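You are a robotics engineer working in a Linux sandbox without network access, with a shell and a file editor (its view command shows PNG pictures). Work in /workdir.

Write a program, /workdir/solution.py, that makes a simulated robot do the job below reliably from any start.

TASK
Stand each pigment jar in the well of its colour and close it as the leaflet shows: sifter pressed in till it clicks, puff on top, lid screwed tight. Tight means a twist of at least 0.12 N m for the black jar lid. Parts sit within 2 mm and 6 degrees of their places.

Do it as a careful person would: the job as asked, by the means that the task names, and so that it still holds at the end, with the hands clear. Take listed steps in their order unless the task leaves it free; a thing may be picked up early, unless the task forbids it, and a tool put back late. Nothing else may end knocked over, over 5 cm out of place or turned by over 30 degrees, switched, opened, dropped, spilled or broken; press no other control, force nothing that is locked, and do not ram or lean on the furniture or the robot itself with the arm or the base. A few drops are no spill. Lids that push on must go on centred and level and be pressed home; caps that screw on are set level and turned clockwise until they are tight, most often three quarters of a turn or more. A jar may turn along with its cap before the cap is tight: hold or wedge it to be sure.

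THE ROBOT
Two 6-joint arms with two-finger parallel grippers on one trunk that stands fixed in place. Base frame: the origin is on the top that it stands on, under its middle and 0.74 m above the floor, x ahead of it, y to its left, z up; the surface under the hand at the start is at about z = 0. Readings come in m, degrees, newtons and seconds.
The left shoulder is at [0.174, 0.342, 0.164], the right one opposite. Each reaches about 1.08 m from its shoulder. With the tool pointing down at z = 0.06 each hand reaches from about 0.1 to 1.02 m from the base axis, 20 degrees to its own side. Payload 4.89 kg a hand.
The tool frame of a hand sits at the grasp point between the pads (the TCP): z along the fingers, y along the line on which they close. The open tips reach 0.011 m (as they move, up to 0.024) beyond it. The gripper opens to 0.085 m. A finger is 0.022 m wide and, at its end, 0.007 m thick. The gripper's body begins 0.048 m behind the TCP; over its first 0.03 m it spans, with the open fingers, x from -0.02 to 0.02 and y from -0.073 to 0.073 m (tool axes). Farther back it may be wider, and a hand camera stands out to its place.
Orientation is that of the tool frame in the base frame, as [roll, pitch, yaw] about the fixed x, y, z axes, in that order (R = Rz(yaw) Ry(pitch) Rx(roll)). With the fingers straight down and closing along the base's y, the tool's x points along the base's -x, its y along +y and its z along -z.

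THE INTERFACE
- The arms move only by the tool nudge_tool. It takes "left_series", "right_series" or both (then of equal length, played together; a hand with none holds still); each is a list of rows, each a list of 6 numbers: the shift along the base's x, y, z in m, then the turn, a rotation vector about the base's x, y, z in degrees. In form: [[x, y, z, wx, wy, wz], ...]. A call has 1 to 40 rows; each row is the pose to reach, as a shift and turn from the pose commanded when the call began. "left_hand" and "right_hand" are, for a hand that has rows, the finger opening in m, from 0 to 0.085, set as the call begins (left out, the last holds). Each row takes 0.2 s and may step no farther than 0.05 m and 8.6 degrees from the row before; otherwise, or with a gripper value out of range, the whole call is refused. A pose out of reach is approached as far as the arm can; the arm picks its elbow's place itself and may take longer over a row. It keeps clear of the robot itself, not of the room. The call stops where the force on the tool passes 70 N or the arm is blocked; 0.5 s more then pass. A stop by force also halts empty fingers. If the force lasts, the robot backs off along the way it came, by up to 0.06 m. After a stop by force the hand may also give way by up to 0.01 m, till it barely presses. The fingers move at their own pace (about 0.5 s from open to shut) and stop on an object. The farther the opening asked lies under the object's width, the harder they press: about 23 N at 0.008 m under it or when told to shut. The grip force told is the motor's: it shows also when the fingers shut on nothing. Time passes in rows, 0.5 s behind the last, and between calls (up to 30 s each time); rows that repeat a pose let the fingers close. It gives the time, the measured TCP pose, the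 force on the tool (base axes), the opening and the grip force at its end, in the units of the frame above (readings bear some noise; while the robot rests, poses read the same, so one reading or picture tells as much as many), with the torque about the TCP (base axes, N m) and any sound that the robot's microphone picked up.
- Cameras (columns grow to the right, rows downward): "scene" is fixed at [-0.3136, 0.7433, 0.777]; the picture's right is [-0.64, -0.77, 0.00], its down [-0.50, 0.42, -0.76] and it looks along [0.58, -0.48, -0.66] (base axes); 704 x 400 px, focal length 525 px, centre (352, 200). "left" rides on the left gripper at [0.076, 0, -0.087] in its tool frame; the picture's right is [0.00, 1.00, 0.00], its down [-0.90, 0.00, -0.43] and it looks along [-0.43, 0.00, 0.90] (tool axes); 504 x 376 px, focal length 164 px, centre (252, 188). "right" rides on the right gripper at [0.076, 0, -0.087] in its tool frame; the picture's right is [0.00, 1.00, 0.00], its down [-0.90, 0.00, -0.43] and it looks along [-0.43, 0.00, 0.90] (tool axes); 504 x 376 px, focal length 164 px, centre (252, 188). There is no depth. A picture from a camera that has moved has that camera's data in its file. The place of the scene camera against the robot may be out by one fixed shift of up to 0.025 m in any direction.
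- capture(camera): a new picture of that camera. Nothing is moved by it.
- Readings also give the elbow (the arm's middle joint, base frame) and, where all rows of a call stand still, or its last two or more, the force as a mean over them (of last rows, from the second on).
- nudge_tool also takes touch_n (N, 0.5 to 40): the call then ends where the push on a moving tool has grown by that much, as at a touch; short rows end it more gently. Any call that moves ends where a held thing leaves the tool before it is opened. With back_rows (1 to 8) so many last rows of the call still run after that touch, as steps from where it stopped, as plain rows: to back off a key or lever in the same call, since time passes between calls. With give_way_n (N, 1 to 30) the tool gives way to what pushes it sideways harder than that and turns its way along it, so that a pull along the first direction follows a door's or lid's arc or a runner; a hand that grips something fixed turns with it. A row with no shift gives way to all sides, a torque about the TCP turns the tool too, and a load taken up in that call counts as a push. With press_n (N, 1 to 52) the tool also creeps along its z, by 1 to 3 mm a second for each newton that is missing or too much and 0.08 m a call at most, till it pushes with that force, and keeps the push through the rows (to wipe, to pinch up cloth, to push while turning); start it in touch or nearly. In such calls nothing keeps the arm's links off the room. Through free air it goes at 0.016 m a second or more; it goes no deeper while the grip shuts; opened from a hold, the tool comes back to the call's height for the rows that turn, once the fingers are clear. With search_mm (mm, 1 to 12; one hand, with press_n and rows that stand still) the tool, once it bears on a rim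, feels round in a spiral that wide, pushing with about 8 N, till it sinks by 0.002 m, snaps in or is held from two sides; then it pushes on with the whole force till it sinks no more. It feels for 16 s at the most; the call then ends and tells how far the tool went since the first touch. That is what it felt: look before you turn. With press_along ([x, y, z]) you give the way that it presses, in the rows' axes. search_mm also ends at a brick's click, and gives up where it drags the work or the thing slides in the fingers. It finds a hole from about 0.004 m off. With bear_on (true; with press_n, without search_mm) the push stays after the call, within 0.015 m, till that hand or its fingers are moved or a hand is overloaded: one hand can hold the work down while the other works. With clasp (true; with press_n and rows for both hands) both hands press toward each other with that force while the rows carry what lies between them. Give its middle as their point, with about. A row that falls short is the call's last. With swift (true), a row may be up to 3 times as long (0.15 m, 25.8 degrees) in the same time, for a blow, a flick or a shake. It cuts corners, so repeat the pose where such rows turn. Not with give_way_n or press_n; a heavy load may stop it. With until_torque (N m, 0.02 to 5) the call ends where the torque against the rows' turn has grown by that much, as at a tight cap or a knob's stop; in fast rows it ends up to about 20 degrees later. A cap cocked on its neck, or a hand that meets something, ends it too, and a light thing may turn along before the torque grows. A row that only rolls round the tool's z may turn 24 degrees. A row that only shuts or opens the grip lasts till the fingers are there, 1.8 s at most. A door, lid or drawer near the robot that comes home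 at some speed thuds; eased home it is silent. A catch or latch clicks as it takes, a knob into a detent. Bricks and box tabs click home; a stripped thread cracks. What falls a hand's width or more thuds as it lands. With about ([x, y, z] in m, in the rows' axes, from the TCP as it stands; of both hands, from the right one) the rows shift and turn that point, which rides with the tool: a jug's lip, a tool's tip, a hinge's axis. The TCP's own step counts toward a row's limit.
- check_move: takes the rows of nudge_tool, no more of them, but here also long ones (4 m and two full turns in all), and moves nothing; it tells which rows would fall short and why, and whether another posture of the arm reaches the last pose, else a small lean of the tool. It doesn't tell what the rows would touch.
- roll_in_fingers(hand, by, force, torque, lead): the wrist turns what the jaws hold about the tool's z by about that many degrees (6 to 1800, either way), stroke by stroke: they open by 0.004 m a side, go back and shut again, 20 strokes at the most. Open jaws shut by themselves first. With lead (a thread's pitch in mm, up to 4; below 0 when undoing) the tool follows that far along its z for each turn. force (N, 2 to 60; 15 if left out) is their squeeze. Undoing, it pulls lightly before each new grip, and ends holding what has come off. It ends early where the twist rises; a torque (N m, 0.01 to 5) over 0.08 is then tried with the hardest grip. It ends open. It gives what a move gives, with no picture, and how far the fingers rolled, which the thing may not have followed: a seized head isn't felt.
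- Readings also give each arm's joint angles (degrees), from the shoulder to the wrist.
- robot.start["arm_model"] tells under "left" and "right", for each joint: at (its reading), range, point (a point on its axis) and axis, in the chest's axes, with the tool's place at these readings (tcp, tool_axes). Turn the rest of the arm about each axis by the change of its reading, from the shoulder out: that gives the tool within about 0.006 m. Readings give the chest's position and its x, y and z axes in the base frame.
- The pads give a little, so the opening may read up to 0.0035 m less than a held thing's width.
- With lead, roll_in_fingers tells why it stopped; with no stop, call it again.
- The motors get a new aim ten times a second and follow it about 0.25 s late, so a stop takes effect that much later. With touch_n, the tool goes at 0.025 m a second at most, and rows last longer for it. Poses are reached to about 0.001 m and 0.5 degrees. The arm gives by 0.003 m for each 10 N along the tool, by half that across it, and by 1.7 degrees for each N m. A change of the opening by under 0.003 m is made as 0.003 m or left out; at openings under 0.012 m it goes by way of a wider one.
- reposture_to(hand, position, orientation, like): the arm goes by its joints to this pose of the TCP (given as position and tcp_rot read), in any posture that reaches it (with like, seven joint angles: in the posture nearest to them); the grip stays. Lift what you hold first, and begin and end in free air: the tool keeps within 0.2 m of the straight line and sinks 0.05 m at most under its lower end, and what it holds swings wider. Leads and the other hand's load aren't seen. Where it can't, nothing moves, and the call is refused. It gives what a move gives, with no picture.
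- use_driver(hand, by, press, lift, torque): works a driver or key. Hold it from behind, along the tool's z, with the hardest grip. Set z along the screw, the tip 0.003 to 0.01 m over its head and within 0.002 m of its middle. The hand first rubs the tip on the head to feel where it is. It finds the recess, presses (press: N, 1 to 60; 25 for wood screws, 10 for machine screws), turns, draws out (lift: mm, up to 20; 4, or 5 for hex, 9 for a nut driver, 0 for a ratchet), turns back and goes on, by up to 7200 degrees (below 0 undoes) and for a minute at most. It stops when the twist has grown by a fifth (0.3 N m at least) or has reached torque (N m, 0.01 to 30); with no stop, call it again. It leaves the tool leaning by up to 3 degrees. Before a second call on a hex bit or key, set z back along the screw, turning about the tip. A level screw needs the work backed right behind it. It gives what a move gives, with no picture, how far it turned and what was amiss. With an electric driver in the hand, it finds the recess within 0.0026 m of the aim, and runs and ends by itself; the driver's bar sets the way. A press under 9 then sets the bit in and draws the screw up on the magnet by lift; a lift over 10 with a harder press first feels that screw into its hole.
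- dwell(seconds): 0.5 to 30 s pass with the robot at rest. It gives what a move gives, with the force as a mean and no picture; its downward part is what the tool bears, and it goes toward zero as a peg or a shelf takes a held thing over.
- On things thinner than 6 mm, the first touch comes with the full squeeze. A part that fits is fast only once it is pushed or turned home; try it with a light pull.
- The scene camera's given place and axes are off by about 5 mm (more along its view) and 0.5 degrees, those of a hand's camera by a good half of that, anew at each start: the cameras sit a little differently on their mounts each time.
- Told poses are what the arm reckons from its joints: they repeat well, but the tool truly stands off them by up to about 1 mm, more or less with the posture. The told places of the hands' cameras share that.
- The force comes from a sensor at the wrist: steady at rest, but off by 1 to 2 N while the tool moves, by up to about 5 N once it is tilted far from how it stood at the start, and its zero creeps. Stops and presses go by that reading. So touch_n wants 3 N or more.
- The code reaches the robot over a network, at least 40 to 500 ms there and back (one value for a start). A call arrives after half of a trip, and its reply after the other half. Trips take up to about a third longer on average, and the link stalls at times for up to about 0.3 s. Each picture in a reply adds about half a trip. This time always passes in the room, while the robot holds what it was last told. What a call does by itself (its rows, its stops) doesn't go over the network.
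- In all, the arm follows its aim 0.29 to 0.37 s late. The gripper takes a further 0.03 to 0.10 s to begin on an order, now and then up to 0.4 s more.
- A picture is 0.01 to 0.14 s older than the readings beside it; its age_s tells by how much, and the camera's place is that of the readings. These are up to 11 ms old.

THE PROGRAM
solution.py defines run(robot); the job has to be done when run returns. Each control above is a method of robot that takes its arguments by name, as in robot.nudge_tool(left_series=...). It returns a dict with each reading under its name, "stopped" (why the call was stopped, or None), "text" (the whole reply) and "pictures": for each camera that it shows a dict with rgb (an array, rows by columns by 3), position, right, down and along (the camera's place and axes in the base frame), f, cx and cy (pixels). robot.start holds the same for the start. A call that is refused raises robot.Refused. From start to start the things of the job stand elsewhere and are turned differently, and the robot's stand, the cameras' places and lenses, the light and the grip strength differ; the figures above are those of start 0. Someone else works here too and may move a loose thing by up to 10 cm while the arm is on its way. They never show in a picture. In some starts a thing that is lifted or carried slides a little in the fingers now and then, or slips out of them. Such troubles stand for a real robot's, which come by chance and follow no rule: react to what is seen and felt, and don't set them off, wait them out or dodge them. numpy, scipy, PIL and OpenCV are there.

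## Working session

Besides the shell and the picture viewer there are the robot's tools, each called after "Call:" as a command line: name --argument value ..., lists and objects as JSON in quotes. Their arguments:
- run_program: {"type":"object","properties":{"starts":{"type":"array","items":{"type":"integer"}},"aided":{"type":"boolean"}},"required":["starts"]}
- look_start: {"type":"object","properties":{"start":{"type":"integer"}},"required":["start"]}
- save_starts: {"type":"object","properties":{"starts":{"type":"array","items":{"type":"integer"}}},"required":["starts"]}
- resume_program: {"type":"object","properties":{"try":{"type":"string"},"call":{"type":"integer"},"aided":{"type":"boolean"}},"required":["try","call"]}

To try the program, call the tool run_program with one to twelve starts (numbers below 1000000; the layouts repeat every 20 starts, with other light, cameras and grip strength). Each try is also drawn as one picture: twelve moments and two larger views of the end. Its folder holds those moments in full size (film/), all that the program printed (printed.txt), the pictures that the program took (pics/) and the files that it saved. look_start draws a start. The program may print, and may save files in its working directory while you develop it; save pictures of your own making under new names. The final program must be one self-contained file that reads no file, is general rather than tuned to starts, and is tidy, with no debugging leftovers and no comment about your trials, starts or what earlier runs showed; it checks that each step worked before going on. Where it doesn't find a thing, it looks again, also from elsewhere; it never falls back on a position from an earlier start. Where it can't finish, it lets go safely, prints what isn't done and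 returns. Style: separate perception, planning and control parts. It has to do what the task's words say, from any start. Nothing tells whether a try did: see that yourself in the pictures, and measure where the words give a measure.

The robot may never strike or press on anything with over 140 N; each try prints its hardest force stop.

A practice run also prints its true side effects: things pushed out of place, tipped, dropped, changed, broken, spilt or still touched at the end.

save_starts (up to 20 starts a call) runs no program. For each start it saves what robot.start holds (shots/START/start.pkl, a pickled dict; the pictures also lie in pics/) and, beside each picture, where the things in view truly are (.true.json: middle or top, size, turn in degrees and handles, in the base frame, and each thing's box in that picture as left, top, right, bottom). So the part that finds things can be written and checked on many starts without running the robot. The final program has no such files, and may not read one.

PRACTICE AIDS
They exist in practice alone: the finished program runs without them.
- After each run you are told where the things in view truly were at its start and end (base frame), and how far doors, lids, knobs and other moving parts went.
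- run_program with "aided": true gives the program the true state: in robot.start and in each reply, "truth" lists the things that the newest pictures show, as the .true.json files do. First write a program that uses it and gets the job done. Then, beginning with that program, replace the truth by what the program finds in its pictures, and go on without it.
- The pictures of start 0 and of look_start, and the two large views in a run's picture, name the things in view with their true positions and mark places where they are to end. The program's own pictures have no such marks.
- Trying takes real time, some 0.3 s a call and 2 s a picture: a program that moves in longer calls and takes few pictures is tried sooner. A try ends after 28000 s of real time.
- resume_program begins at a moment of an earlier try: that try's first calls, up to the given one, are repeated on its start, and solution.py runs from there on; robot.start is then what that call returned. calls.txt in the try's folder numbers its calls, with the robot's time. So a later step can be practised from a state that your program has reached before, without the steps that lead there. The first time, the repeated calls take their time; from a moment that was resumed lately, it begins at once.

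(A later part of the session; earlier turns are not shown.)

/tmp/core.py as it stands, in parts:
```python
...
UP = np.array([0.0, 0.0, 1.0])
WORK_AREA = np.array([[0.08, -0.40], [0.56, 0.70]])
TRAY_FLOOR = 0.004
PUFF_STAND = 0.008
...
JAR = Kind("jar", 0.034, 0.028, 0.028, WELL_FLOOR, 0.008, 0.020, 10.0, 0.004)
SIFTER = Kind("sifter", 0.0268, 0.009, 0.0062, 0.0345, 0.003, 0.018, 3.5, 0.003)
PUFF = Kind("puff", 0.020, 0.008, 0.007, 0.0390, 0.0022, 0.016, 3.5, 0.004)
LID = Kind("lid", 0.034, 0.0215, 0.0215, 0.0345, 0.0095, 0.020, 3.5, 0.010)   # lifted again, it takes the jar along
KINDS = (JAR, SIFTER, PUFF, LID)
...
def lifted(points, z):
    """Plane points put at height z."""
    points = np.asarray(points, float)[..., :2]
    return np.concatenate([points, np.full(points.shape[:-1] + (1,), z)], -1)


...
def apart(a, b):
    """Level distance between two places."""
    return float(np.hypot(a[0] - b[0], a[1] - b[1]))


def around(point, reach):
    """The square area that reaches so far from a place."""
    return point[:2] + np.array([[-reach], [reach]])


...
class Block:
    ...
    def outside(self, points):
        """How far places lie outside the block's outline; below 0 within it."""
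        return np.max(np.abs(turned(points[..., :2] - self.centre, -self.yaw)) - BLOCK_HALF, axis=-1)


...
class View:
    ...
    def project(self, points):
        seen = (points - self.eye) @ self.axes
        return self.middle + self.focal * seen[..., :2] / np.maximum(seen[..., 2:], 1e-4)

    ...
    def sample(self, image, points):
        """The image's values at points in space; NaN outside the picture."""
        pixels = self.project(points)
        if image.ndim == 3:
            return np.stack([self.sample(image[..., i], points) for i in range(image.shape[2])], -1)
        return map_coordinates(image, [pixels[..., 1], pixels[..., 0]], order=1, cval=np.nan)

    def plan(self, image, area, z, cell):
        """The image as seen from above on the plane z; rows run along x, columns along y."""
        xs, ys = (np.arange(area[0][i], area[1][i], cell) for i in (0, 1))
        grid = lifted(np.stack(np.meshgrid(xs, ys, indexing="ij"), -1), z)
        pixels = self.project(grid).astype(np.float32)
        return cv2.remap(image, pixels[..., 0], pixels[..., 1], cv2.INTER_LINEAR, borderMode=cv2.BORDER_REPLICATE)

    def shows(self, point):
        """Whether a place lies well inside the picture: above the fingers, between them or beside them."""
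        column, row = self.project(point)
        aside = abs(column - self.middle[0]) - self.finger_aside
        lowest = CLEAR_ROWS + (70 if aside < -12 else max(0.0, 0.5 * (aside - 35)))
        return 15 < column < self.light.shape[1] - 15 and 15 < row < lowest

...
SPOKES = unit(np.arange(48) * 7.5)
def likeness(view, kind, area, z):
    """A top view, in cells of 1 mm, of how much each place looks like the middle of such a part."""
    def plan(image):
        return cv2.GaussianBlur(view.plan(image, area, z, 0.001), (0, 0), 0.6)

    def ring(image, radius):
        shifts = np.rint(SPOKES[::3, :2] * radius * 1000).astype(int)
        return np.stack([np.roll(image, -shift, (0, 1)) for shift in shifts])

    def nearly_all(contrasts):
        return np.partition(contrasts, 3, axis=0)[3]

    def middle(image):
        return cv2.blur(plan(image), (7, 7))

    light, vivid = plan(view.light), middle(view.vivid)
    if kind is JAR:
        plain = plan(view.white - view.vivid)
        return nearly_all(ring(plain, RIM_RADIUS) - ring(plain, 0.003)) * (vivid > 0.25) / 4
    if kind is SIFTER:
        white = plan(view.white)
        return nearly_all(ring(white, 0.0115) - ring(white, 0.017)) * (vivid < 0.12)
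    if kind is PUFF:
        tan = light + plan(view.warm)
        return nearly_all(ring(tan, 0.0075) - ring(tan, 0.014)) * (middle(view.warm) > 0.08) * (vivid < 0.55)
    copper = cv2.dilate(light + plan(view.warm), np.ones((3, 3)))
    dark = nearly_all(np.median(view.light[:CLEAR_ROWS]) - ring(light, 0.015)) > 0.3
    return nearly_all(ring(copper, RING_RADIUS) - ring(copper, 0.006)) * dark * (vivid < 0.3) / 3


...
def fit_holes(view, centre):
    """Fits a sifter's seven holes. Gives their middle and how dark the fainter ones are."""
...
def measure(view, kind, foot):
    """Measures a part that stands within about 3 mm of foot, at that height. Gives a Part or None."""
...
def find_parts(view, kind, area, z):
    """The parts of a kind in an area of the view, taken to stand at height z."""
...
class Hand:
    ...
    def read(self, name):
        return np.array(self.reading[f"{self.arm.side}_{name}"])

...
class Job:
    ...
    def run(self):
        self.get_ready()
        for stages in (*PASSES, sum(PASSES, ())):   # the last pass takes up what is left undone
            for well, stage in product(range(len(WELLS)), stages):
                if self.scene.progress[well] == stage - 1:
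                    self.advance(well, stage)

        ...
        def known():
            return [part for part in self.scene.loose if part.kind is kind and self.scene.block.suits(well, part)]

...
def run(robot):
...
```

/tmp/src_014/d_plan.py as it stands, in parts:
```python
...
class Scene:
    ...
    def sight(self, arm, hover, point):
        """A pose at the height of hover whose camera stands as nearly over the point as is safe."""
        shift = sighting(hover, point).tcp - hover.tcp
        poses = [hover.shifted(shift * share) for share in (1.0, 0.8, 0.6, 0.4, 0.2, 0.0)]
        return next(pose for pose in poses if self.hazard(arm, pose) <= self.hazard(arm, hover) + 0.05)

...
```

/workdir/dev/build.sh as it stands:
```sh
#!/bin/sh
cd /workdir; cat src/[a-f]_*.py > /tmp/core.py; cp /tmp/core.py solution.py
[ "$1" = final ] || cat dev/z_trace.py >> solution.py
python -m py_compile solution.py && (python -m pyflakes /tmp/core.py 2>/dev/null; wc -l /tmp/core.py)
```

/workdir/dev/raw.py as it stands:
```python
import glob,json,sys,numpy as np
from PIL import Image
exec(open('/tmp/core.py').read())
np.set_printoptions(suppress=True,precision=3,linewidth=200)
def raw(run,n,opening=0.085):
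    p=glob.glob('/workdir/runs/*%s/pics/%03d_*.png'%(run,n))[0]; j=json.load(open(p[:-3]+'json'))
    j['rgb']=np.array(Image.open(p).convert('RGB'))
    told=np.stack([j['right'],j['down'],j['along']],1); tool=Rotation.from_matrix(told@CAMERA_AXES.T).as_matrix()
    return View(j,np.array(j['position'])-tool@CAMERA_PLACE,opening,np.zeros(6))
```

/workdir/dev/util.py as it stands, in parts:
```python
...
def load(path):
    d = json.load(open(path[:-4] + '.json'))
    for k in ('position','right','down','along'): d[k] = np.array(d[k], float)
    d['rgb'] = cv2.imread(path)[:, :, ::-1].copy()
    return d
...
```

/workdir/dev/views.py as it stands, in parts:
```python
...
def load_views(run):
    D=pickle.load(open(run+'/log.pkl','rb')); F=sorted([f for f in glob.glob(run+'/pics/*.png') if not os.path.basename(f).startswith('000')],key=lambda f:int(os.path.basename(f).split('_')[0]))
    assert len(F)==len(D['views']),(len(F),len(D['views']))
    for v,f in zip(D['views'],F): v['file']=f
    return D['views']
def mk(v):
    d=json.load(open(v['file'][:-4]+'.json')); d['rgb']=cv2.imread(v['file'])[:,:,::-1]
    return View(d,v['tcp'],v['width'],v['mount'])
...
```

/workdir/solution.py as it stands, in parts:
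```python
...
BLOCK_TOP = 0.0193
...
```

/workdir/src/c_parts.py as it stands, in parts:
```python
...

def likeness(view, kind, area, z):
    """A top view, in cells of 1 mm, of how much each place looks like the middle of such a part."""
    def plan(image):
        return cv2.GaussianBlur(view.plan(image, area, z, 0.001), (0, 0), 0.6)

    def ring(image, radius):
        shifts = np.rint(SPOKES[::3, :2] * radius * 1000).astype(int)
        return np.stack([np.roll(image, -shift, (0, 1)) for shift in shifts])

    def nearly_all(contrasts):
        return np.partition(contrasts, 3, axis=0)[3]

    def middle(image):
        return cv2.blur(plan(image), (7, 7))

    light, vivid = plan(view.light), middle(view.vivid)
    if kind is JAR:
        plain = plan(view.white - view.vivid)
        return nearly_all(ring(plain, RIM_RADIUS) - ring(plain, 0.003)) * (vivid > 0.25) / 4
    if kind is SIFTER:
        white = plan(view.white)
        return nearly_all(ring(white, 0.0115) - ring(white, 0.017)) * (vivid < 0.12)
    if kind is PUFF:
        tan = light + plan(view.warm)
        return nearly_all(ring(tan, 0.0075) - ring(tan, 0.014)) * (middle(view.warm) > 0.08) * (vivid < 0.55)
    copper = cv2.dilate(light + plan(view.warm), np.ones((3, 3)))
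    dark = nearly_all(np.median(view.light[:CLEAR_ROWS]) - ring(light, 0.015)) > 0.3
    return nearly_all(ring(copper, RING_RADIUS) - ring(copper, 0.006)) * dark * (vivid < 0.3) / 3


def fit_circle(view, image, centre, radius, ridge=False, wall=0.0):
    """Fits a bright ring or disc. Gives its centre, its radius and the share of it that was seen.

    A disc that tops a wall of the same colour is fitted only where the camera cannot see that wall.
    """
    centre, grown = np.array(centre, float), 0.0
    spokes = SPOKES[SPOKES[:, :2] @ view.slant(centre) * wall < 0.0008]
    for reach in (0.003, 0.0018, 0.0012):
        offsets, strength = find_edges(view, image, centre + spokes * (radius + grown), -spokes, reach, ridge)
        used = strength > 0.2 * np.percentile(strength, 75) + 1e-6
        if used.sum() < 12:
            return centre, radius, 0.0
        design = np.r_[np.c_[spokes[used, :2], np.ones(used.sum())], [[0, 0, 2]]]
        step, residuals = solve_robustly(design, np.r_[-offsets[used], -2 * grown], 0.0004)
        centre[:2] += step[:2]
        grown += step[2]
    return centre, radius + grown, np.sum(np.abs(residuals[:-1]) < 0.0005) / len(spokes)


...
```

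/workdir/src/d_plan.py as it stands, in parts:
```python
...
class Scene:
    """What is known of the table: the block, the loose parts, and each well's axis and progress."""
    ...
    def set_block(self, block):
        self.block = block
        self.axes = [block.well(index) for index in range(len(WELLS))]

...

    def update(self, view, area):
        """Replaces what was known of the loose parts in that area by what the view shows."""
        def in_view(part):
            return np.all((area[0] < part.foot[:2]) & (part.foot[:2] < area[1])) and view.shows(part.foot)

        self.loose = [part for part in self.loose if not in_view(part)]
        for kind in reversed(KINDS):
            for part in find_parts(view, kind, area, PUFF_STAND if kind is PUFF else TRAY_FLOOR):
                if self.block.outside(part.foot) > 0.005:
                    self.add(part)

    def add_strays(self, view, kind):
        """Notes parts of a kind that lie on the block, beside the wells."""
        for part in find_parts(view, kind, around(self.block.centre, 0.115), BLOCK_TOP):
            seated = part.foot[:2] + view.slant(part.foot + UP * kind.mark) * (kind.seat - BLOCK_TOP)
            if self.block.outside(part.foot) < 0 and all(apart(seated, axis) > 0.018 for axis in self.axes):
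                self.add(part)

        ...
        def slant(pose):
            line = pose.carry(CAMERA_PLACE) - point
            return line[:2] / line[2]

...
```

```bash
cd /workdir; cat dev/t_conf.py; echo ------; cat dev/views.py; nproc; ls -d runs/01[4-9]* runs/020* | wc -l; ls shots | wc -l
```

```text
exec(open('/workdir/dev/views.py').read().split("if __name__")[0])
import collections
K={0:JAR,1:SIFTER,2:PUFF,3:PUFF,4:LID}; n=collections.Counter(); bad=[]; conf=collections.Counter()
for run,v,well,stage,ax in labelled(sys.argv[1]):
    view=mk(v); n[stage]+=1
    for s,(k,z) in {1:(JAR,JAR.seat),2:(SIFTER,SIFTER.seat),5:(LID,LID.seat)}.items(): conf[stage,s]+=bool(find_near(view,k,lifted(ax,z)))
    conf[stage,4]+=find_padded_neck(view,ax) is not None
    t=[t for t in v['truth'] or [] if t['name'].startswith('jar block')]
    if not t or stage not in K: continue
    sc=Scene(); sc.set_block(Block(np.array(t[0]['centre'][:2]),t[0]['yaw'])); sc.axes[well]=ax
    sc.add_strays(view,K[stage]); a=find_near(view,K[stage],lifted(ax,K[stage].seat+.004),.018); a and sc.add(a)
    for p in sc.loose: bad.append((run[5:],v['n'],stage,p.kind.name,p.foot.round(3).tolist(),round(apart(p.foot,ax),3)))
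for st in sorted(n): print(st,n[st],[conf[st,s] for s in (1,2,4,5)])
print(len(bad)); [print(b) for b in bad[:12]]
------
import pickle,glob,json,sys,warnings,os
warnings.filterwarnings('ignore')
exec(''.join(open(f).read() for f in sorted(glob.glob('/workdir/src/[a-d]_*.py'))))
np.set_printoptions(suppress=True,linewidth=200,precision=4)
def load_views(run):
    D=pickle.load(open(run+'/log.pkl','rb')); F=sorted([f for f in glob.glob(run+'/pics/*.png') if not os.path.basename(f).startswith('000')],key=lambda f:int(os.path.basename(f).split('_')[0]))
    assert len(F)==len(D['views']),(len(F),len(D['views']))
    for v,f in zip(D['views'],F): v['file']=f
    return D['views']
def mk(v):
    d=json.load(open(v['file'][:-4]+'.json')); d['rgb']=cv2.imread(v['file'])[:,:,::-1]
    return View(d,v['tcp'],v['width'],v['mount'])
def labelled(pattern):
    import re
    for run in sorted(glob.glob(pattern)):
        V={v['n']:v for v in load_views(run)}
        for l in open(run+'/trace.txt'):
            m=re.search(r'recognise view(\d+) (\d) (\d)(?: [\d.]+)? -> \[\s*(\S+)\s+([-\d.]+)',l)
            if m: yield run,V[int(m[1])],int(m[2]),int(m[3]),np.array([float(m[4]),float(m[5])])
if __name__=='__main__':
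    V=load_views(sys.argv[1]); print(' '.join(v['file'] for v in V if str(v['n']) in sys.argv[2:]))
2
52
20
```

```bash
cd /workdir; cat > dev/t_recall.py <<'E'
exec(open('/workdir/dev/views.py').read().split("if __name__")[0])
import collections, multiprocessing as mp
NAMES={'pigment jar':JAR,'sifter':SIFTER,'puff':PUFF,'lid':LID}
def one(run):
    out=[]
    try: V=load_views(run)
    except Exception as e: return out
    for v in V:
        if not ('survey' in v['by'] or 'approach' in v['by']) or not v['truth']: continue
        b=[t for t in v['truth'] if t['name'].startswith('jar block')]
        view=mk(v); mode='survey' if 'survey' in v['by'] else 'near'
        for name,kind in NAMES.items():
            if len(sys.argv)>2 and kind.name not in sys.argv[2:]: continue
            T=[t for t in v['truth'] if name in t['name'] and 'tray' not in t['name'] and t['centre'][2]<0.0195 and t['tilt']<3]
            T=[t for t in T if view.shows(lifted(t['centre'],kind.mark+.004)) and apart(t['centre'],view.eye)<(0.2 if mode=='survey' else 0.11)]
            if not T: continue
            area=WORK_AREA if mode=='survey' else around(view.eye,0.125)
            found=find_parts(view,kind,area,PUFF_STAND if kind is PUFF else TRAY_FLOOR)
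            for t in T: out.append((run[5:],v['n'],mode,kind.name,any(apart(p.foot,t['centre'])<0.006 for p in found),t['centre'][:2]))
    return out
if __name__=='__main__':
    runs=sorted(sum((glob.glob(p) for p in sys.argv[1].split(',')),[]))
    R=sum(mp.Pool(2).map(one,runs),[]); c=collections.Counter(); m=collections.Counter(); by=collections.Counter()
    for r in R:
        c[r[2:4]]+=1; m[r[2:4]]+=not r[4]
        if not r[4]: by[r[0],r[2],r[3]]+=1
    for k in sorted(c): print(k,'missed',m[k],'of',c[k])
    print(by.most_common(25)); pickle.dump(R,open('/tmp/recall.pkl','wb'))
E
time python dev/t_recall.py 'runs/015*,runs/017*,runs/019*,runs/020*'
```

```text
('near', 'jar') missed 38 of 968
('near', 'lid') missed 0 of 436
('near', 'puff') missed 0 of 858
('near', 'sifter') missed 95 of 816
('survey', 'jar') missed 0 of 304
('survey', 'lid') missed 1 of 94
('survey', 'puff') missed 2 of 220
('survey', 'sifter') missed 2 of 287
[(('020_start125', 'near', 'sifter'), 10), (('020_start121', 'near', 'sifter'), 9), (('020_start119', 'near', 'sifter'), 8), (('020_start118', 'near', 'sifter'), 6), (('015_start18', 'near', 'sifter'), 4), (('019_start107', 'near', 'sifter'), 4), (('015_start11', 'near', 'sifter'), 3), (('015_start5', 'near', 'sifter'), 3), (('015_start9', 'near', 'sifter'), 3), (('017_start100', 'near', 'jar'), 3), (('017_start101', 'near', 'sifter'), 3), (('017_start7', 'near', 'sifter'), 3), (('019_start112', 'near', 'sifter'), 3), (('020_start128', 'near', 'sifter'), 3), (('015_start16', 'near', 'sifter'), 2), (('015_start17', 'near', 'sifter'), 2), (('015_start19', 'survey', 'puff'), 2), (('015_start27', 'near', 'sifter'), 2), (('015_start8', 'near', 'jar'), 2), (('015_start8', 'near', 'sifter'), 2), (('017_start104', 'near', 'sifter'), 2), (('017_start114',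 'near', 'jar'), 2), (('017_start114', 'near', 'sifter'), 2), (('017_start8', 'near', 'jar'), 2), (('017_start9', 'near', 'sifter'), 2)]
real	6m18.209s
user	8m50.891s
sys	2m13.673s
```

```bash
cd /workdir; cat > dev/t_why.py <<'E'
exec(open('/workdir/dev/views.py').read().split("if __name__")[0])
import collections
R=[r for r in pickle.load(open('/tmp/recall.pkl','rb')) if not r[4]]
K={k.name:k for k in KINDS}; VV={}; c=collections.Counter()
for run,n,mode,name,_,xy in R:
    if run not in VV: VV[run]={v['n']:v for v in load_views('runs/'+run)}
    v=VV[run][n]; view=mk(v); kind=K[name]; z=PUFF_STAND if kind is PUFF else TRAY_FLOOR; foot=lifted(xy,z); m=foot+UP*kind.mark
    s=likeness(view,kind,around(foot,0.03),m[2])[26:35,26:35].max()
    g=view.plan(view.vivid,around(foot,0.0035),m[2],0.001).mean(); g2=np.linalg.norm(view.plan(view.chroma,around(foot,0.0035),m[2],0.001).mean((0,1)))
    ok=bool(measure(view,kind,foot)); px=view.project(m)
    why='gate' if kind is SIFTER and g>0.11 and s<.17 else 'like' if s<0.17 else 'measure' if not ok else 'other'
    c[name,mode,why]+=1
    if c[name,mode,why]<=7: print(run,n,mode,name,why,'like %.2f vivid %.2f/%.2f'%(s,g,g2),ok,px.round(),'w%.3f'%v['width'],'dist %.3f'%apart(xy,view.eye))
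print(c)
E
python dev/t_why.py
```

```text
015_start11 65 near sifter like like 0.11 vivid 0.07/0.06 True [176. 160.] w0.043 dist 0.077
015_start11 160 near jar other like 0.20 vivid 0.49/0.49 True [254. 217.] w0.043 dist 0.051
015_start11 239 near sifter other like 0.20 vivid 0.04/0.02 True [253. 199.] w0.036 dist 0.077
015_start11 267 near sifter like like 0.11 vivid 0.05/0.02 True [254. 199.] w0.036 dist 0.077
015_start12 152 near jar other like 0.18 vivid 0.45/0.45 True [252. 210.] w0.043 dist 0.060
015_start12 228 near sifter like like 0.15 vivid 0.03/0.02 True [252. 196.] w0.036 dist 0.079
015_start13 211 near jar other like 0.19 vivid 0.44/0.44 True [251. 206.] w0.043 dist 0.054
015_start15 155 near jar other like 0.26 vivid 0.43/0.43 True [252. 208.] w0.043 dist 0.055
015_start16 65 near sifter like like 0.04 vivid 0.07/0.07 True [176. 156.] w0.043 dist 0.079
015_start16 152 near jar other like 0.25 vivid 0.44/0.44 True [250. 207.] w0.043 dist 0.057
015_start16 284 near sifter like like 0.15 vivid 0.03/0.02 True [251. 194.] w0.036 dist 0.076
015_start17 63 near sifter gate like 0.00 vivid 0.13/0.13 True [166.  61.] w0.043 dist 0.077
015_start17 181 near jar other like 0.28 vivid 0.49/0.49 True [250. 214.] w0.043 dist 0.060
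015_start17 285 near sifter like like 0.03 vivid 0.06/0.04 True [249. 200.] w0.036 dist 0.079
015_start18 63 near sifter like like 0.16 vivid 0.07/0.07 True [182. 151.] w0.043 dist 0.080
015_start18 155 near jar other like 0.20 vivid 0.42/0.42 True [250. 213.] w0.043 dist 0.048
015_start19 55 survey puff like like 0.00 vivid 0.06/0.06 False [202. 150.] w0.085 dist 0.088
015_start19 55 survey puff like like 0.00 vivid 0.06/0.06 False [228. 190.] w0.085 dist 0.124
015_start27 236 near sifter gate like -0.00 vivid 0.12/0.12 True [180.  35.] w0.036 dist 0.077
015_start5 228 near sifter gate like 0.00 vivid 0.15/0.15 True [300. 129.] w0.036 dist 0.040
015_start8 65 near jar measure like 0.68 vivid 1.00/1.00 False [366.  25.] w0.043 dist 0.070
017_start100 674 near jar like like -0.00 vivid 0.29/0.29 False [332. 114.] w0.043 dist 0.073
017_start100 676 near jar like like -0.00 vivid 0.23/0.21 False [335. 211.] w0.043 dist 0.108
017_start103 181 near jar like like 0.15 vivid 0.41/0.41 True [252. 213.] w0.043 dist 0.048
017_start114 106 near sifter other like 0.56 vivid 0.04/0.03 True [221. 204.] w0.043 dist 0.079
017_start114 152 near jar like like 0.17 vivid 0.39/0.39 True [252. 219.] w0.043 dist 0.017
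017_start7 153 near sifter measure like 0.31 vivid 0.12/0.12 False [253. 243.] w0.043 dist 0.100
017_start7 203 near sifter other like 0.18 vivid 0.04/0.02 True [254. 193.] w0.036 dist 0.072
017_start7 287 near sifter other like 0.18 vivid 0.05/0.03 True [254. 194.] w0.036 dist 0.073
017_start8 65 near sifter other like 0.18 vivid 0.07/0.07 True [166. 157.] w0.043 dist 0.081
019_start105 172 near sifter other like 0.19 vivid 0.04/0.02 True [256. 194.] w0.036 dist 0.074
019_start107 198 near sifter gate like 0.00 vivid 0.18/0.18 True [318. 149.] w0.036 dist 0.077
019_start111 153 near sifter gate like 0.00 vivid 0.17/0.17 False [250. 245.] w0.043 dist 0.104
019_start112 63 near sifter gate like 0.00 vivid 0.14/0.14 False [186. 150.] w0.043 dist 0.073
019_start112 159 near sifter gate like 0.00 vivid 0.18/0.18 False [254. 244.] w0.044 dist 0.104
019_start112 434 survey lid other like 0.44 vivid 0.23/0.22 True [258.  16.] w0.085 dist 0.088
020_start118 231 near sifter other like 0.17 vivid 0.03/0.02 True [254. 197.] w0.036 dist 0.078
020_start121 125 survey sifter gate like 0.00 vivid 0.13/0.13 True [312. 172.] w0.085 dist 0.131
020_start125 59 survey sifter gate like 0.00 vivid 0.12/0.07 True [219. 154.] w0.085 dist 0.078
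Counter({('sifter', 'near', 'like'): 57, ('jar', 'near', 'other'): 33, ('sifter', 'near', 'gate'): 27, ('sifter', 'near', 'other'): 10, ('jar', 'near', 'like'): 4, ('puff', 'survey', 'like'): 2, ('sifter', 'survey', 'gate'): 2, ('jar', 'near', 'measure'): 1, ('sifter', 'near', 'measure'): 1, ('lid', 'survey', 'other'): 1})
```

```bash
cd /workdir; cat > dev/t_fp.py <<'E'
import os; os.environ['OMP_NUM_THREADS']='1'; os.environ['OPENBLAS_NUM_THREADS']='1'
exec(open('/workdir/dev/views.py').read().split("if __name__")[0])
import collections, multiprocessing as mp, inspect
cv2.setNumThreads(1)
src=open('/workdir/src/c_parts.py').read(); body=src[src.index('def likeness'):src.index('def fit_circle')]
G={}
for g in ('0.12','0.25'):
    d=dict(globals()); exec(body.replace('(vivid < 0.12)','(vivid < %s)'%g),d); G[g]=d['likeness']
def one(run):
    global likeness
    out=[]; V=load_views(run); known=[]; blk=None
    for v in V:
        for t in v['truth'] or []:
            if 'sifter' in t['name']: known.append(t['centre'][:2])
    for v in V:
        for t in v['truth'] or []:
            if t['name'].startswith('jar block'): blk=Block(np.array(t['centre'][:2]),t['yaw'])
        if not ('survey' in v['by'] or 'approach' in v['by']) or blk is None: continue
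        view=mk(v); area=WORK_AREA if 'survey' in v['by'] else around(view.eye,0.125); F={}
        for g in G:
            likeness=G[g]; F[g]=[p for p in find_parts(view,SIFTER,area,TRAY_FLOOR) if blk.outside(p.foot)>0.005]
        for g in G:
            for p in F[g]: out.append((run[5:],v['n'],g,any(apart(p.foot,k)<0.008 for k in known),p.foot[:2].round(3).tolist(),v['file']))
    return out
if __name__=='__main__':
    runs=sorted(sum((glob.glob(p) for p in sys.argv[1].split(',')),[]))
    R=sum(mp.Pool(2).map(one,runs),[]); print(collections.Counter(r[2:4] for r in R))
    old={(r[0],r[1],tuple(r[4])) for r in R if r[2]=='0.12'}
    for r in R:
        if r[2]=='0.25' and not r[3] and not any(o[:2]==r[:2] and apart(o[2],r[4])<0.004 for o in old): print('new',r)
    print([r[:2]+(r[4],) for r in R if r[2]=='0.12' and not r[3]][:30])
E
time python dev/t_fp.py 'runs/019*,runs/020*,runs/017*'
```

```text
Counter({('0.25', True): 854, ('0.12', True): 821, ('0.25', False): 339, ('0.12', False): 319})
new ('017_start104', 129, '0.25', False, [0.239, 0.396], 'runs/017_start104/pics/155_left.png')
new ('017_start9', 134, '0.25', False, [0.253, 0.462], 'runs/017_start9/pics/160_left.png')
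new ('019_start103', 158, '0.25', False, [0.254, 0.473], 'runs/019_start103/pics/189_left.png')
new ('019_start105', 125, '0.25', False, [0.256, 0.483], 'runs/019_start105/pics/150_left.png')
new ('019_start105', 129, '0.25', False, [0.252, 0.481], 'runs/019_start105/pics/155_left.png')
new ('019_start107', 125, '0.25', False, [0.255, 0.45], 'runs/019_start107/pics/152_left.png')
new ('019_start107', 198, '0.25', False, [0.45, 0.501], 'runs/019_start107/pics/232_left.png')
new ('019_start107', 226, '0.25', False, [0.452, 0.426], 'runs/019_start107/pics/262_left.png')
new ('019_start113', 134, '0.25', False, [0.28, 0.463], 'runs/019_start113/pics/163_left.png')
new ('019_start116', 228, '0.25', False, [0.467, 0.514], 'runs/019_start116/pics/264_left.png')
new ('020_start118', 173, '0.25', False, [0.441, 0.489], 'runs/020_start118/pics/205_left.png')
new ('020_start119', 168, '0.25', False, [0.444, 0.406], 'runs/020_start119/pics/199_left.png')
new ('020_start119', 196, '0.25', False, [0.447, 0.331], 'runs/020_start119/pics/229_left.png')
new ('020_start119', 198, '0.25', False, [0.444, 0.406], 'runs/020_start119/pics/231_left.png')
new ('020_start121', 198, '0.25', False, [0.437, 0.518], 'runs/020_start121/pics/231_left.png')
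new ('020_start125', 183, '0.25', False, [0.444, 0.447], 'runs/020_start125/pics/217_left.png')
new ('020_start125', 183, '0.25', False, [0.444, 0.523], 'runs/020_start125/pics/217_left.png')
new ('020_start125', 228, '0.25', False, [0.444, 0.447], 'runs/020_start125/pics/266_left.png')
new ('020_start125', 256, '0.25', False, [0.444, 0.523], 'runs/020_start125/pics/296_left.png')
new ('020_start125', 286, '0.25', False, [0.444, 0.447], 'runs/020_start125/pics/327_left.png')
[('017_start100', 59, [0.388, 0.432]), ('017_start100', 59, [0.387, 0.507]), ('017_start100', 106, [0.388, 0.432]), ('017_start100', 168, [0.388, 0.432]), ('017_start100', 196, [0.387, 0.507]), ('017_start100', 196, [0.388, 0.432]), ('017_start100', 198, [0.388, 0.432]), ('017_start100', 252, [0.387, 0.507]), ('017_start100', 280, [0.387, 0.507]), ('017_start100', 282, [0.387, 0.507]), ('017_start101', 59, [0.437, 0.519]), ('017_start101', 59, [0.441, 0.444]), ('017_start101', 65, [0.437, 0.519]), ('017_start101', 124, [0.437, 0.519]), ('017_start101', 124, [0.442, 0.444]), ('017_start101', 148, [0.437, 0.519]), ('017_start101', 148, [0.442, 0.444]), ('017_start101', 152, [0.247, 0.464]), ('017_start101', 193, [0.442, 0.444]), ('017_start101', 195, [0.442, 0.444]), ('017_start101', 221, [0.437, 0.519]), ('017_start101', 221, [0.442, 0.444]), ('017_start101', 223, [0.437, 0.519]), ('017_start101', 249, [0.437, 0.519]), ('017_start101', 249, [0.442, 0.444]), ('017_start101', 251, [0.437, 0.519]), ('017_start101', 251, [0.442, 0.444]), ('017_start101', 277, [0.437, 0.519]), ('017_start102', 59, [0.464, 0.451]), ('017_start102', 59, [0.466, 0.376])]
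real	4m12.035s
user	6m48.095s
sys	0m59.735s
```

```bash
cd /workdir; cat > /tmp/t.py <<'E'
exec(open('/workdir/dev/views.py').read().split("if __name__")[0])
L=[('017_start104',129,[0.239,0.396]),('017_start9',134,[0.253,0.462]),('019_start103',158,[0.254,0.473]),('019_start105',125,[0.256,0.483]),('019_start105',129,[0.252,0.481]),('019_start107',125,[0.255,0.45]),('019_start113',134,[0.28,0.463]),('017_start101',152,[0.247,0.464]),
('019_start107',198,[0.45,0.501]),('019_start107',226,[0.452,0.426]),('019_start116',228,[0.467,0.514]),('020_start118',173,[0.441,0.489]),('020_start119',168,[0.444,0.406]),('020_start119',196,[0.447,0.331]),('020_start121',198,[0.437,0.518]),('020_start125',183,[0.444,0.447]),('020_start125',183,[0.444,0.523]),('020_start125',256,[0.444,0.523])]
T=[]
for run,n,xy in L:
    v={v['n']:v for v in load_views('runs/'+run)}[n]; view=mk(v); m=lifted(xy,0.0102)
    mark,d=fit_holes(view,m); middle=mark+np.r_[SPOKES[::3]*0.003,SPOKES[1::3]*0.006]
    g=view.plan(view.vivid,around(m,0.0035),m[2],0.001).mean()
    wide=np.linalg.norm(view.plan(view.chroma,around(m,0.008),m[2],0.001).mean((0,1)))
    print(run,n,xy,'gate %.2f wide %.2f med %.2f dark %.3f dist %.3f'%(g,wide,np.median(view.sample(view.vivid,middle)),d,np.linalg.norm(view.eye-m)))
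    c,r=view.project(m).astype(int); im=cv2.copyMakeBorder(cv2.imread(v['file']),40,40,40,40,0)[r:r+80,c:c+80]; T.append(cv2.resize(im,(240,240),interpolation=cv2.INTER_CUBIC))
cv2.imwrite('/tmp/m.png',np.vstack([np.hstack(T[i:i+6]) for i in (0,6,12)]))
E
python /tmp/t.py
```

```text
017_start104 129 [0.239, 0.396] gate 0.09 wide 0.19 med 0.15 dark 0.095 dist 0.368
017_start9 134 [0.253, 0.462] gate 0.12 wide 0.27 med 0.13 dark 0.109 dist 0.185
019_start103 158 [0.254, 0.473] gate 0.09 wide 0.26 med 0.15 dark 0.074 dist 0.199
019_start105 125 [0.256, 0.483] gate 0.09 wide 0.23 med 0.10 dark 0.092 dist 0.265
019_start105 129 [0.252, 0.481] gate 0.09 wide 0.24 med 0.09 dark 0.106 dist 0.199
019_start107 125 [0.255, 0.45] gate 0.15 wide 0.22 med 0.23 dark 0.075 dist 0.261
019_start113 134 [0.28, 0.463] gate 0.08 wide 0.23 med 0.08 dark 0.106 dist 0.188
017_start101 152 [0.247, 0.464] gate 0.09 wide 0.25 med 0.10 dark 0.110 dist 0.197
019_start107 198 [0.45, 0.501] gate 0.17 wide 0.15 med 0.17 dark 0.118 dist 0.182
019_start107 226 [0.452, 0.426] gate 0.18 wide 0.16 med 0.18 dark 0.128 dist 0.198
019_start116 228 [0.467, 0.514] gate 0.16 wide 0.15 med 0.15 dark 0.312 dist 0.175
020_start118 173 [0.441, 0.489] gate 0.18 wide 0.16 med 0.17 dark 0.157 dist 0.211
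020_start119 168 [0.444, 0.406] gate 0.15 wide 0.14 med 0.15 dark 0.251 dist 0.198
020_start119 196 [0.447, 0.331] gate 0.14 wide 0.13 med 0.14 dark 0.256 dist 0.186
020_start121 198 [0.437, 0.518] gate 0.15 wide 0.11 med 0.16 dark 0.581 dist 0.179
020_start125 183 [0.444, 0.447] gate 0.11 wide 0.07 med 0.04 dark 0.642 dist 0.278
020_start125 183 [0.444, 0.523] gate 0.14 wide 0.07 med 0.04 dark 0.676 dist 0.276
020_start125 256 [0.444, 0.523] gate 0.14 wide 0.02 med 0.09 dark 0.790 dist 0.183
```

View /tmp/m.png

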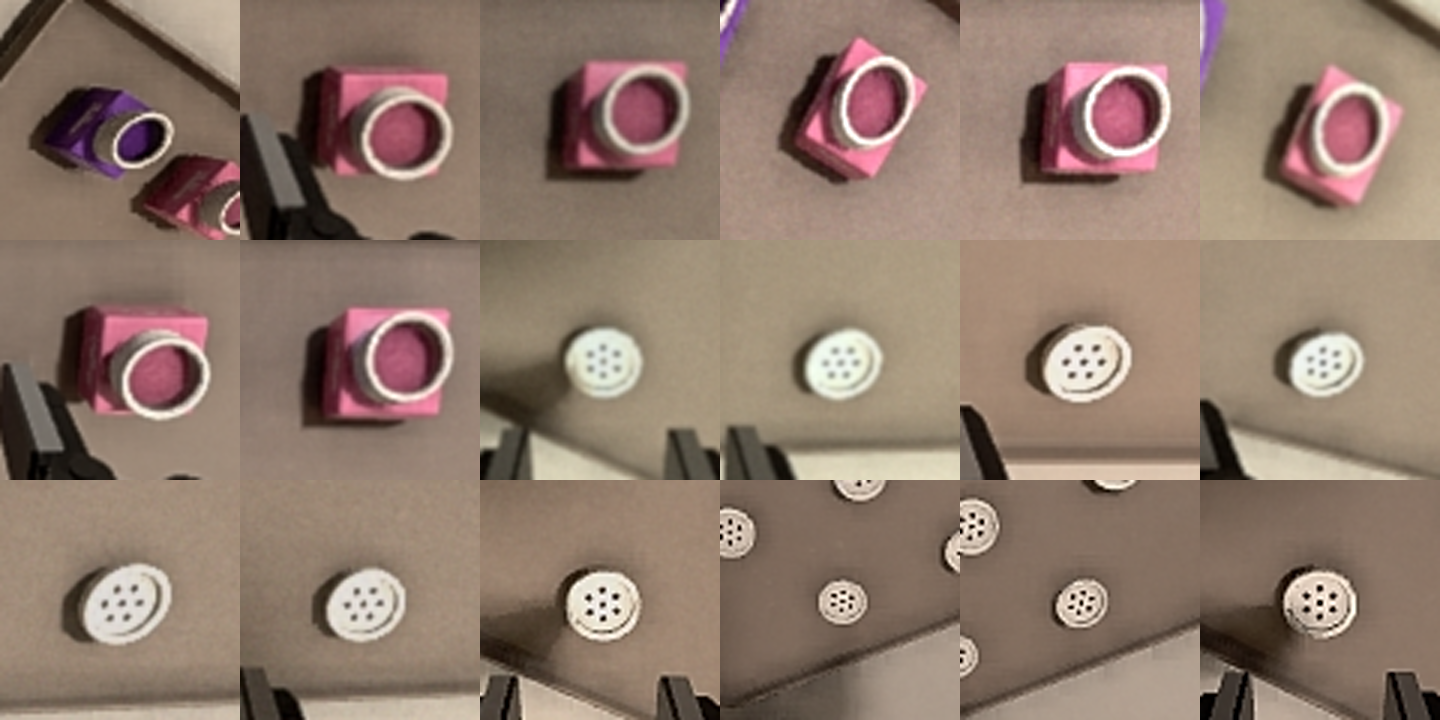

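```bash
cd /workdir; python - <<'E'
p='src/c_parts.py'; s=open(p).read()
old="""        white = plan(view.white)
        return nearly_all(ring(white, 0.0115) - ring(white, 0.017)) * (vivid < 0.12)
"""
new="""        white = plan(view.white)
        colourless = nearly_all(0.26 - ring(plan(view.vivid), 0.009)) > 0
        return nearly_all(ring(white, 0.0115) - ring(white, 0.017)) * colourless
"""
assert old in s; open(p,'w').write(s.replace(old,new))
E
cat src/[a-f]_*.py > /tmp/core.py
cat > dev/t_fp.py <<'E'
import os; os.environ['OMP_NUM_THREADS']='1'; os.environ['OPENBLAS_NUM_THREADS']='1'
exec(open('/workdir/dev/views.py').read().split("if __name__")[0])
import collections, multiprocessing as mp
cv2.setNumThreads(1)
G={}
for g,f in (('old','/workdir/keep/src_021/c_parts.py'),('new','/workdir/src/c_parts.py')):
    src=open(f).read(); d=dict(globals()); exec(src[src.index('def likeness'):src.index('def fit_circle')],d); G[g]=d['likeness']
def one(run):
    global likeness
    out=[]; V=load_views(run); blk=None
    for v in V:
        for t in v['truth'] or []:
            if t['name'].startswith('jar block'): blk=Block(np.array(t['centre'][:2]),t['yaw'])
        if not ('survey' in v['by'] or 'approach' in v['by']) or blk is None or v['n']>330: continue
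        jars=[t['centre'] for t in v['truth'] or [] if 'pigment jar' in t['name'] and 'tray' not in t['name']]
        view=mk(v); area=WORK_AREA if 'survey' in v['by'] else around(view.eye,0.125)
        for g in G:
            likeness=G[g]
            for p in find_parts(view,SIFTER,area,TRAY_FLOOR):
                cls='block' if blk.outside(p.foot)<0.005 else 'jar' if any(apart(p.foot,j)<0.04 for j in jars) else 'tray' if p.foot[1]>0.29 and 0.27<p.foot[0]<0.49 else 'else'
                out.append((run[5:],v['n'],g,cls,p.foot[:2].round(3).tolist()))
    return out
if __name__=='__main__':
    runs=sorted(sum((glob.glob(p) for p in sys.argv[1].split(',')),[]))
    R=sum(mp.Pool(2).map(one,runs),[]); print(sorted(collections.Counter(r[2:4] for r in R).items()))
    for a,b in (('old','new'),('new','old')):
        only=[r for r in R if r[2]==a and not any(o[2]==b and o[:2]==r[:2] and apart(o[4],r[4])<0.004 for o in R)]
        print('only',a,collections.Counter(r[3] for r in only),[r for r in only if a=='old' or r[3]!='tray'][:14])
E
time python dev/t_fp.py 'runs/019*,runs/020*,runs/017*,runs/015*'
cat > /tmp/t.py <<'E'
exec(open('/workdir/dev/raw.py').read())
for n in (75,152,231,241,274,278,281,284,347,350):
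    v=raw('021_start208',n); print(n,[p.foot[:2] for p in find_parts(v,SIFTER,WORK_AREA,TRAY_FLOOR)])
E
python /tmp/t.py
```

```text
[(('new', 'block'), 21), (('new', 'else'), 7), (('new', 'tray'), 1680), (('old', 'block'), 22), (('old', 'else'), 7), (('old', 'jar'), 3), (('old', 'tray'), 1631)]
only old Counter({'jar': 3, 'block': 1, 'tray': 1}) [('015_start19', 209, 'old', 'jar', [0.256, 0.356]), ('017_start101', 152, 'old', 'jar', [0.247, 0.464]), ('017_start102', 128, 'old', 'jar', [0.28, 0.334]), ('019_start108', 136, 'old', 'block', [0.392, 0.109]), ('019_start112', 85, 'old', 'tray', [0.393, 0.555])]
only new Counter({'tray': 50}) []
75 [array([0.388, 0.382]), array([0.388, 0.457]), array([0.388, 0.532]), array([0.45 , 0.419]), array([0.45 , 0.494])]
152 [array([0.387, 0.382]), array([0.387, 0.457]), array([0.387, 0.532]), array([0.449, 0.419]), array([0.449, 0.494])]
231 [array([0.388, 0.532]), array([0.388, 0.457]), array([0.45 , 0.494]), array([0.45 , 0.419]), array([0.462, 0.083])]
241 [array([0.33 , 0.115]), array([0.389, 0.456]), array([0.389, 0.531]), array([0.451, 0.418]), array([0.451, 0.493])]
274 [array([0.387, 0.457]), array([0.387, 0.532]), array([0.449, 0.494])]
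278 [array([0.396, 0.132]), array([0.462, 0.122]), array([0.465, 0.117])]
281 [array([0.403, 0.14 ]), array([0.466, 0.125])]
284 [array([0.386, 0.534]), array([0.386, 0.458]), array([0.392, 0.122]), array([0.456, 0.107])]
347 [array([0.385, 0.105]), array([0.445, 0.171]), array([0.45 , 0.494])]
350 [array([0.33 , 0.142]), array([0.398, 0.128]), array([0.447, 0.189]), array([0.45 , 0.502]), array([0.467, 0.112])]
real	5m12.305s
user	7m23.888s
sys	1m31.532s
```

```bash
cd /workdir; python - <<'E'
p='src/d_plan.py'; s=open(p).read()
old1='''    def update(self, view, area):
'''
new1='''    def may_be_seated(self, view, part):
        """Whether what seems a loose part may be one in the assembly, higher up on the same line of sight."""
        seated = part.foot[:2] + view.slant(part.foot + UP * part.kind.mark) * (part.kind.seat - part.foot[2])
        return any(apart(seated, axis) < 0.018 for axis in self.axes)

    def update(self, view, area):
'''
old2='''                if self.block.outside(part.foot) > 0.005:
'''
new2='''                if self.block.outside(part.foot) > 0.005 and not self.may_be_seated(view, part):
'''
old3='''            seated = part.foot[:2] + view.slant(part.foot + UP * kind.mark) * (kind.seat - BLOCK_TOP)
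            if self.block.outside(part.foot) < 0 and all(apart(seated, axis) > 0.018 for axis in self.axes):
'''
new3='''            if self.block.outside(part.foot) < 0 and not self.may_be_seated(view, part):
'''
for o,n in ((old3,new3),(old2,new2),(old1,new1)):
    assert s.count(o)==1; s=s.replace(o,n)
open(p,'w').write(s)
E
dev/build.sh final; awk 'length>120' solution.py; diff keep/solution_021.py solution.py
cat > /tmp/t.py <<'E'
exec(open('/workdir/dev/raw.py').read())
for n in (39,75,152,231,241,274,278,281,284,347,350,765,768):
    v=raw('021_start208',n); sc=Scene(); sc.set_block(Block(np.array([0.392,0.159]),168.0)); sc.update(v,WORK_AREA); sc.add_strays(v,SIFTER)
    print(n,[(p.kind.name[0],*p.foot[:2].round(2).tolist()) for p in sc.loose])
E
python /tmp/t.py
```

```text
1319 /tmp/core.py
367c367,368
<         return nearly_all(ring(white, 0.0115) - ring(white, 0.017)) * (vivid < 0.12)
---
>         colourless = nearly_all(0.26 - ring(plan(view.vivid), 0.009)) > 0
>         return nearly_all(ring(white, 0.0115) - ring(white, 0.017)) * colourless
626a628,632
>     def may_be_seated(self, view, part):
>         """Whether what seems a loose part may be one in the assembly, higher up on the same line of sight."""
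>         seated = part.foot[:2] + view.slant(part.foot + UP * part.kind.mark) * (part.kind.seat - part.foot[2])
>         return any(apart(seated, axis) < 0.018 for axis in self.axes)
> 
635c641
<                 if self.block.outside(part.foot) > 0.005:
---
>                 if self.block.outside(part.foot) > 0.005 and not self.may_be_seated(view, part):
641,642c647
<             seated = part.foot[:2] + view.slant(part.foot + UP * kind.mark) * (kind.seat - BLOCK_TOP)
<             if self.block.outside(part.foot) < 0 and all(apart(seated, axis) > 0.018 for axis in self.axes):
---
>             if self.block.outside(part.foot) < 0 and not self.may_be_seated(view, part):
39 [('l', 0.24, -0.03), ('l', 0.25, -0.11), ('l', 0.25, -0.18), ('l', 0.31, -0.07), ('l', 0.31, -0.14), ('p', 0.38, -0.03), ('p', 0.38, -0.1), ('p', 0.38, -0.18), ('p', 0.44, -0.06), ('p', 0.44, -0.14)]
75 [('s', 0.39, 0.38), ('s', 0.39, 0.46), ('s', 0.39, 0.53), ('s', 0.45, 0.42), ('s', 0.45, 0.49), ('j', 0.26, 0.46), ('j', 0.26, 0.38), ('j', 0.26, 0.53), ('j', 0.32, 0.42), ('j', 0.32, 0.49)]
152 [('s', 0.39, 0.38), ('s', 0.39, 0.46), ('s', 0.39, 0.53), ('s', 0.45, 0.42), ('s', 0.45, 0.49), ('j', 0.26, 0.38), ('j', 0.26, 0.46)]
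231 [('s', 0.39, 0.53), ('s', 0.39, 0.46), ('s', 0.45, 0.49), ('s', 0.45, 0.42)]
241 [('p', 0.38, -0.03), ('s', 0.39, 0.46), ('s', 0.39, 0.53), ('s', 0.45, 0.42), ('s', 0.45, 0.49)]
274 [('s', 0.39, 0.46), ('s', 0.39, 0.53), ('s', 0.45, 0.49)]
278 [('l', 0.31, -0.07), ('l', 0.31, -0.14), ('p', 0.38, -0.03), ('p', 0.38, -0.1), ('p', 0.44, -0.06), ('p', 0.44, -0.14)]
281 [('l', 0.25, -0.03), ('l', 0.25, -0.11), ('l', 0.25, -0.18), ('l', 0.31, -0.07), ('l', 0.31, -0.14), ('p', 0.38, -0.03), ('p', 0.38, -0.1), ('p', 0.38, -0.18), ('p', 0.44, -0.06), ('p', 0.44, -0.14)]
284 [('p', 0.38, -0.03), ('s', 0.39, 0.53), ('s', 0.39, 0.46)]
347 [('s', 0.45, 0.49)]
350 [('l', 0.25, -0.03), ('l', 0.25, -0.11), ('l', 0.31, -0.07), ('l', 0.31, -0.14), ('p', 0.38, -0.03), ('p', 0.38, -0.1), ('p', 0.38, -0.18), ('p', 0.44, -0.06), ('p', 0.44, -0.14), ('s', 0.45, 0.5)]
765 []
768 [('l', 0.25, -0.04)]
```

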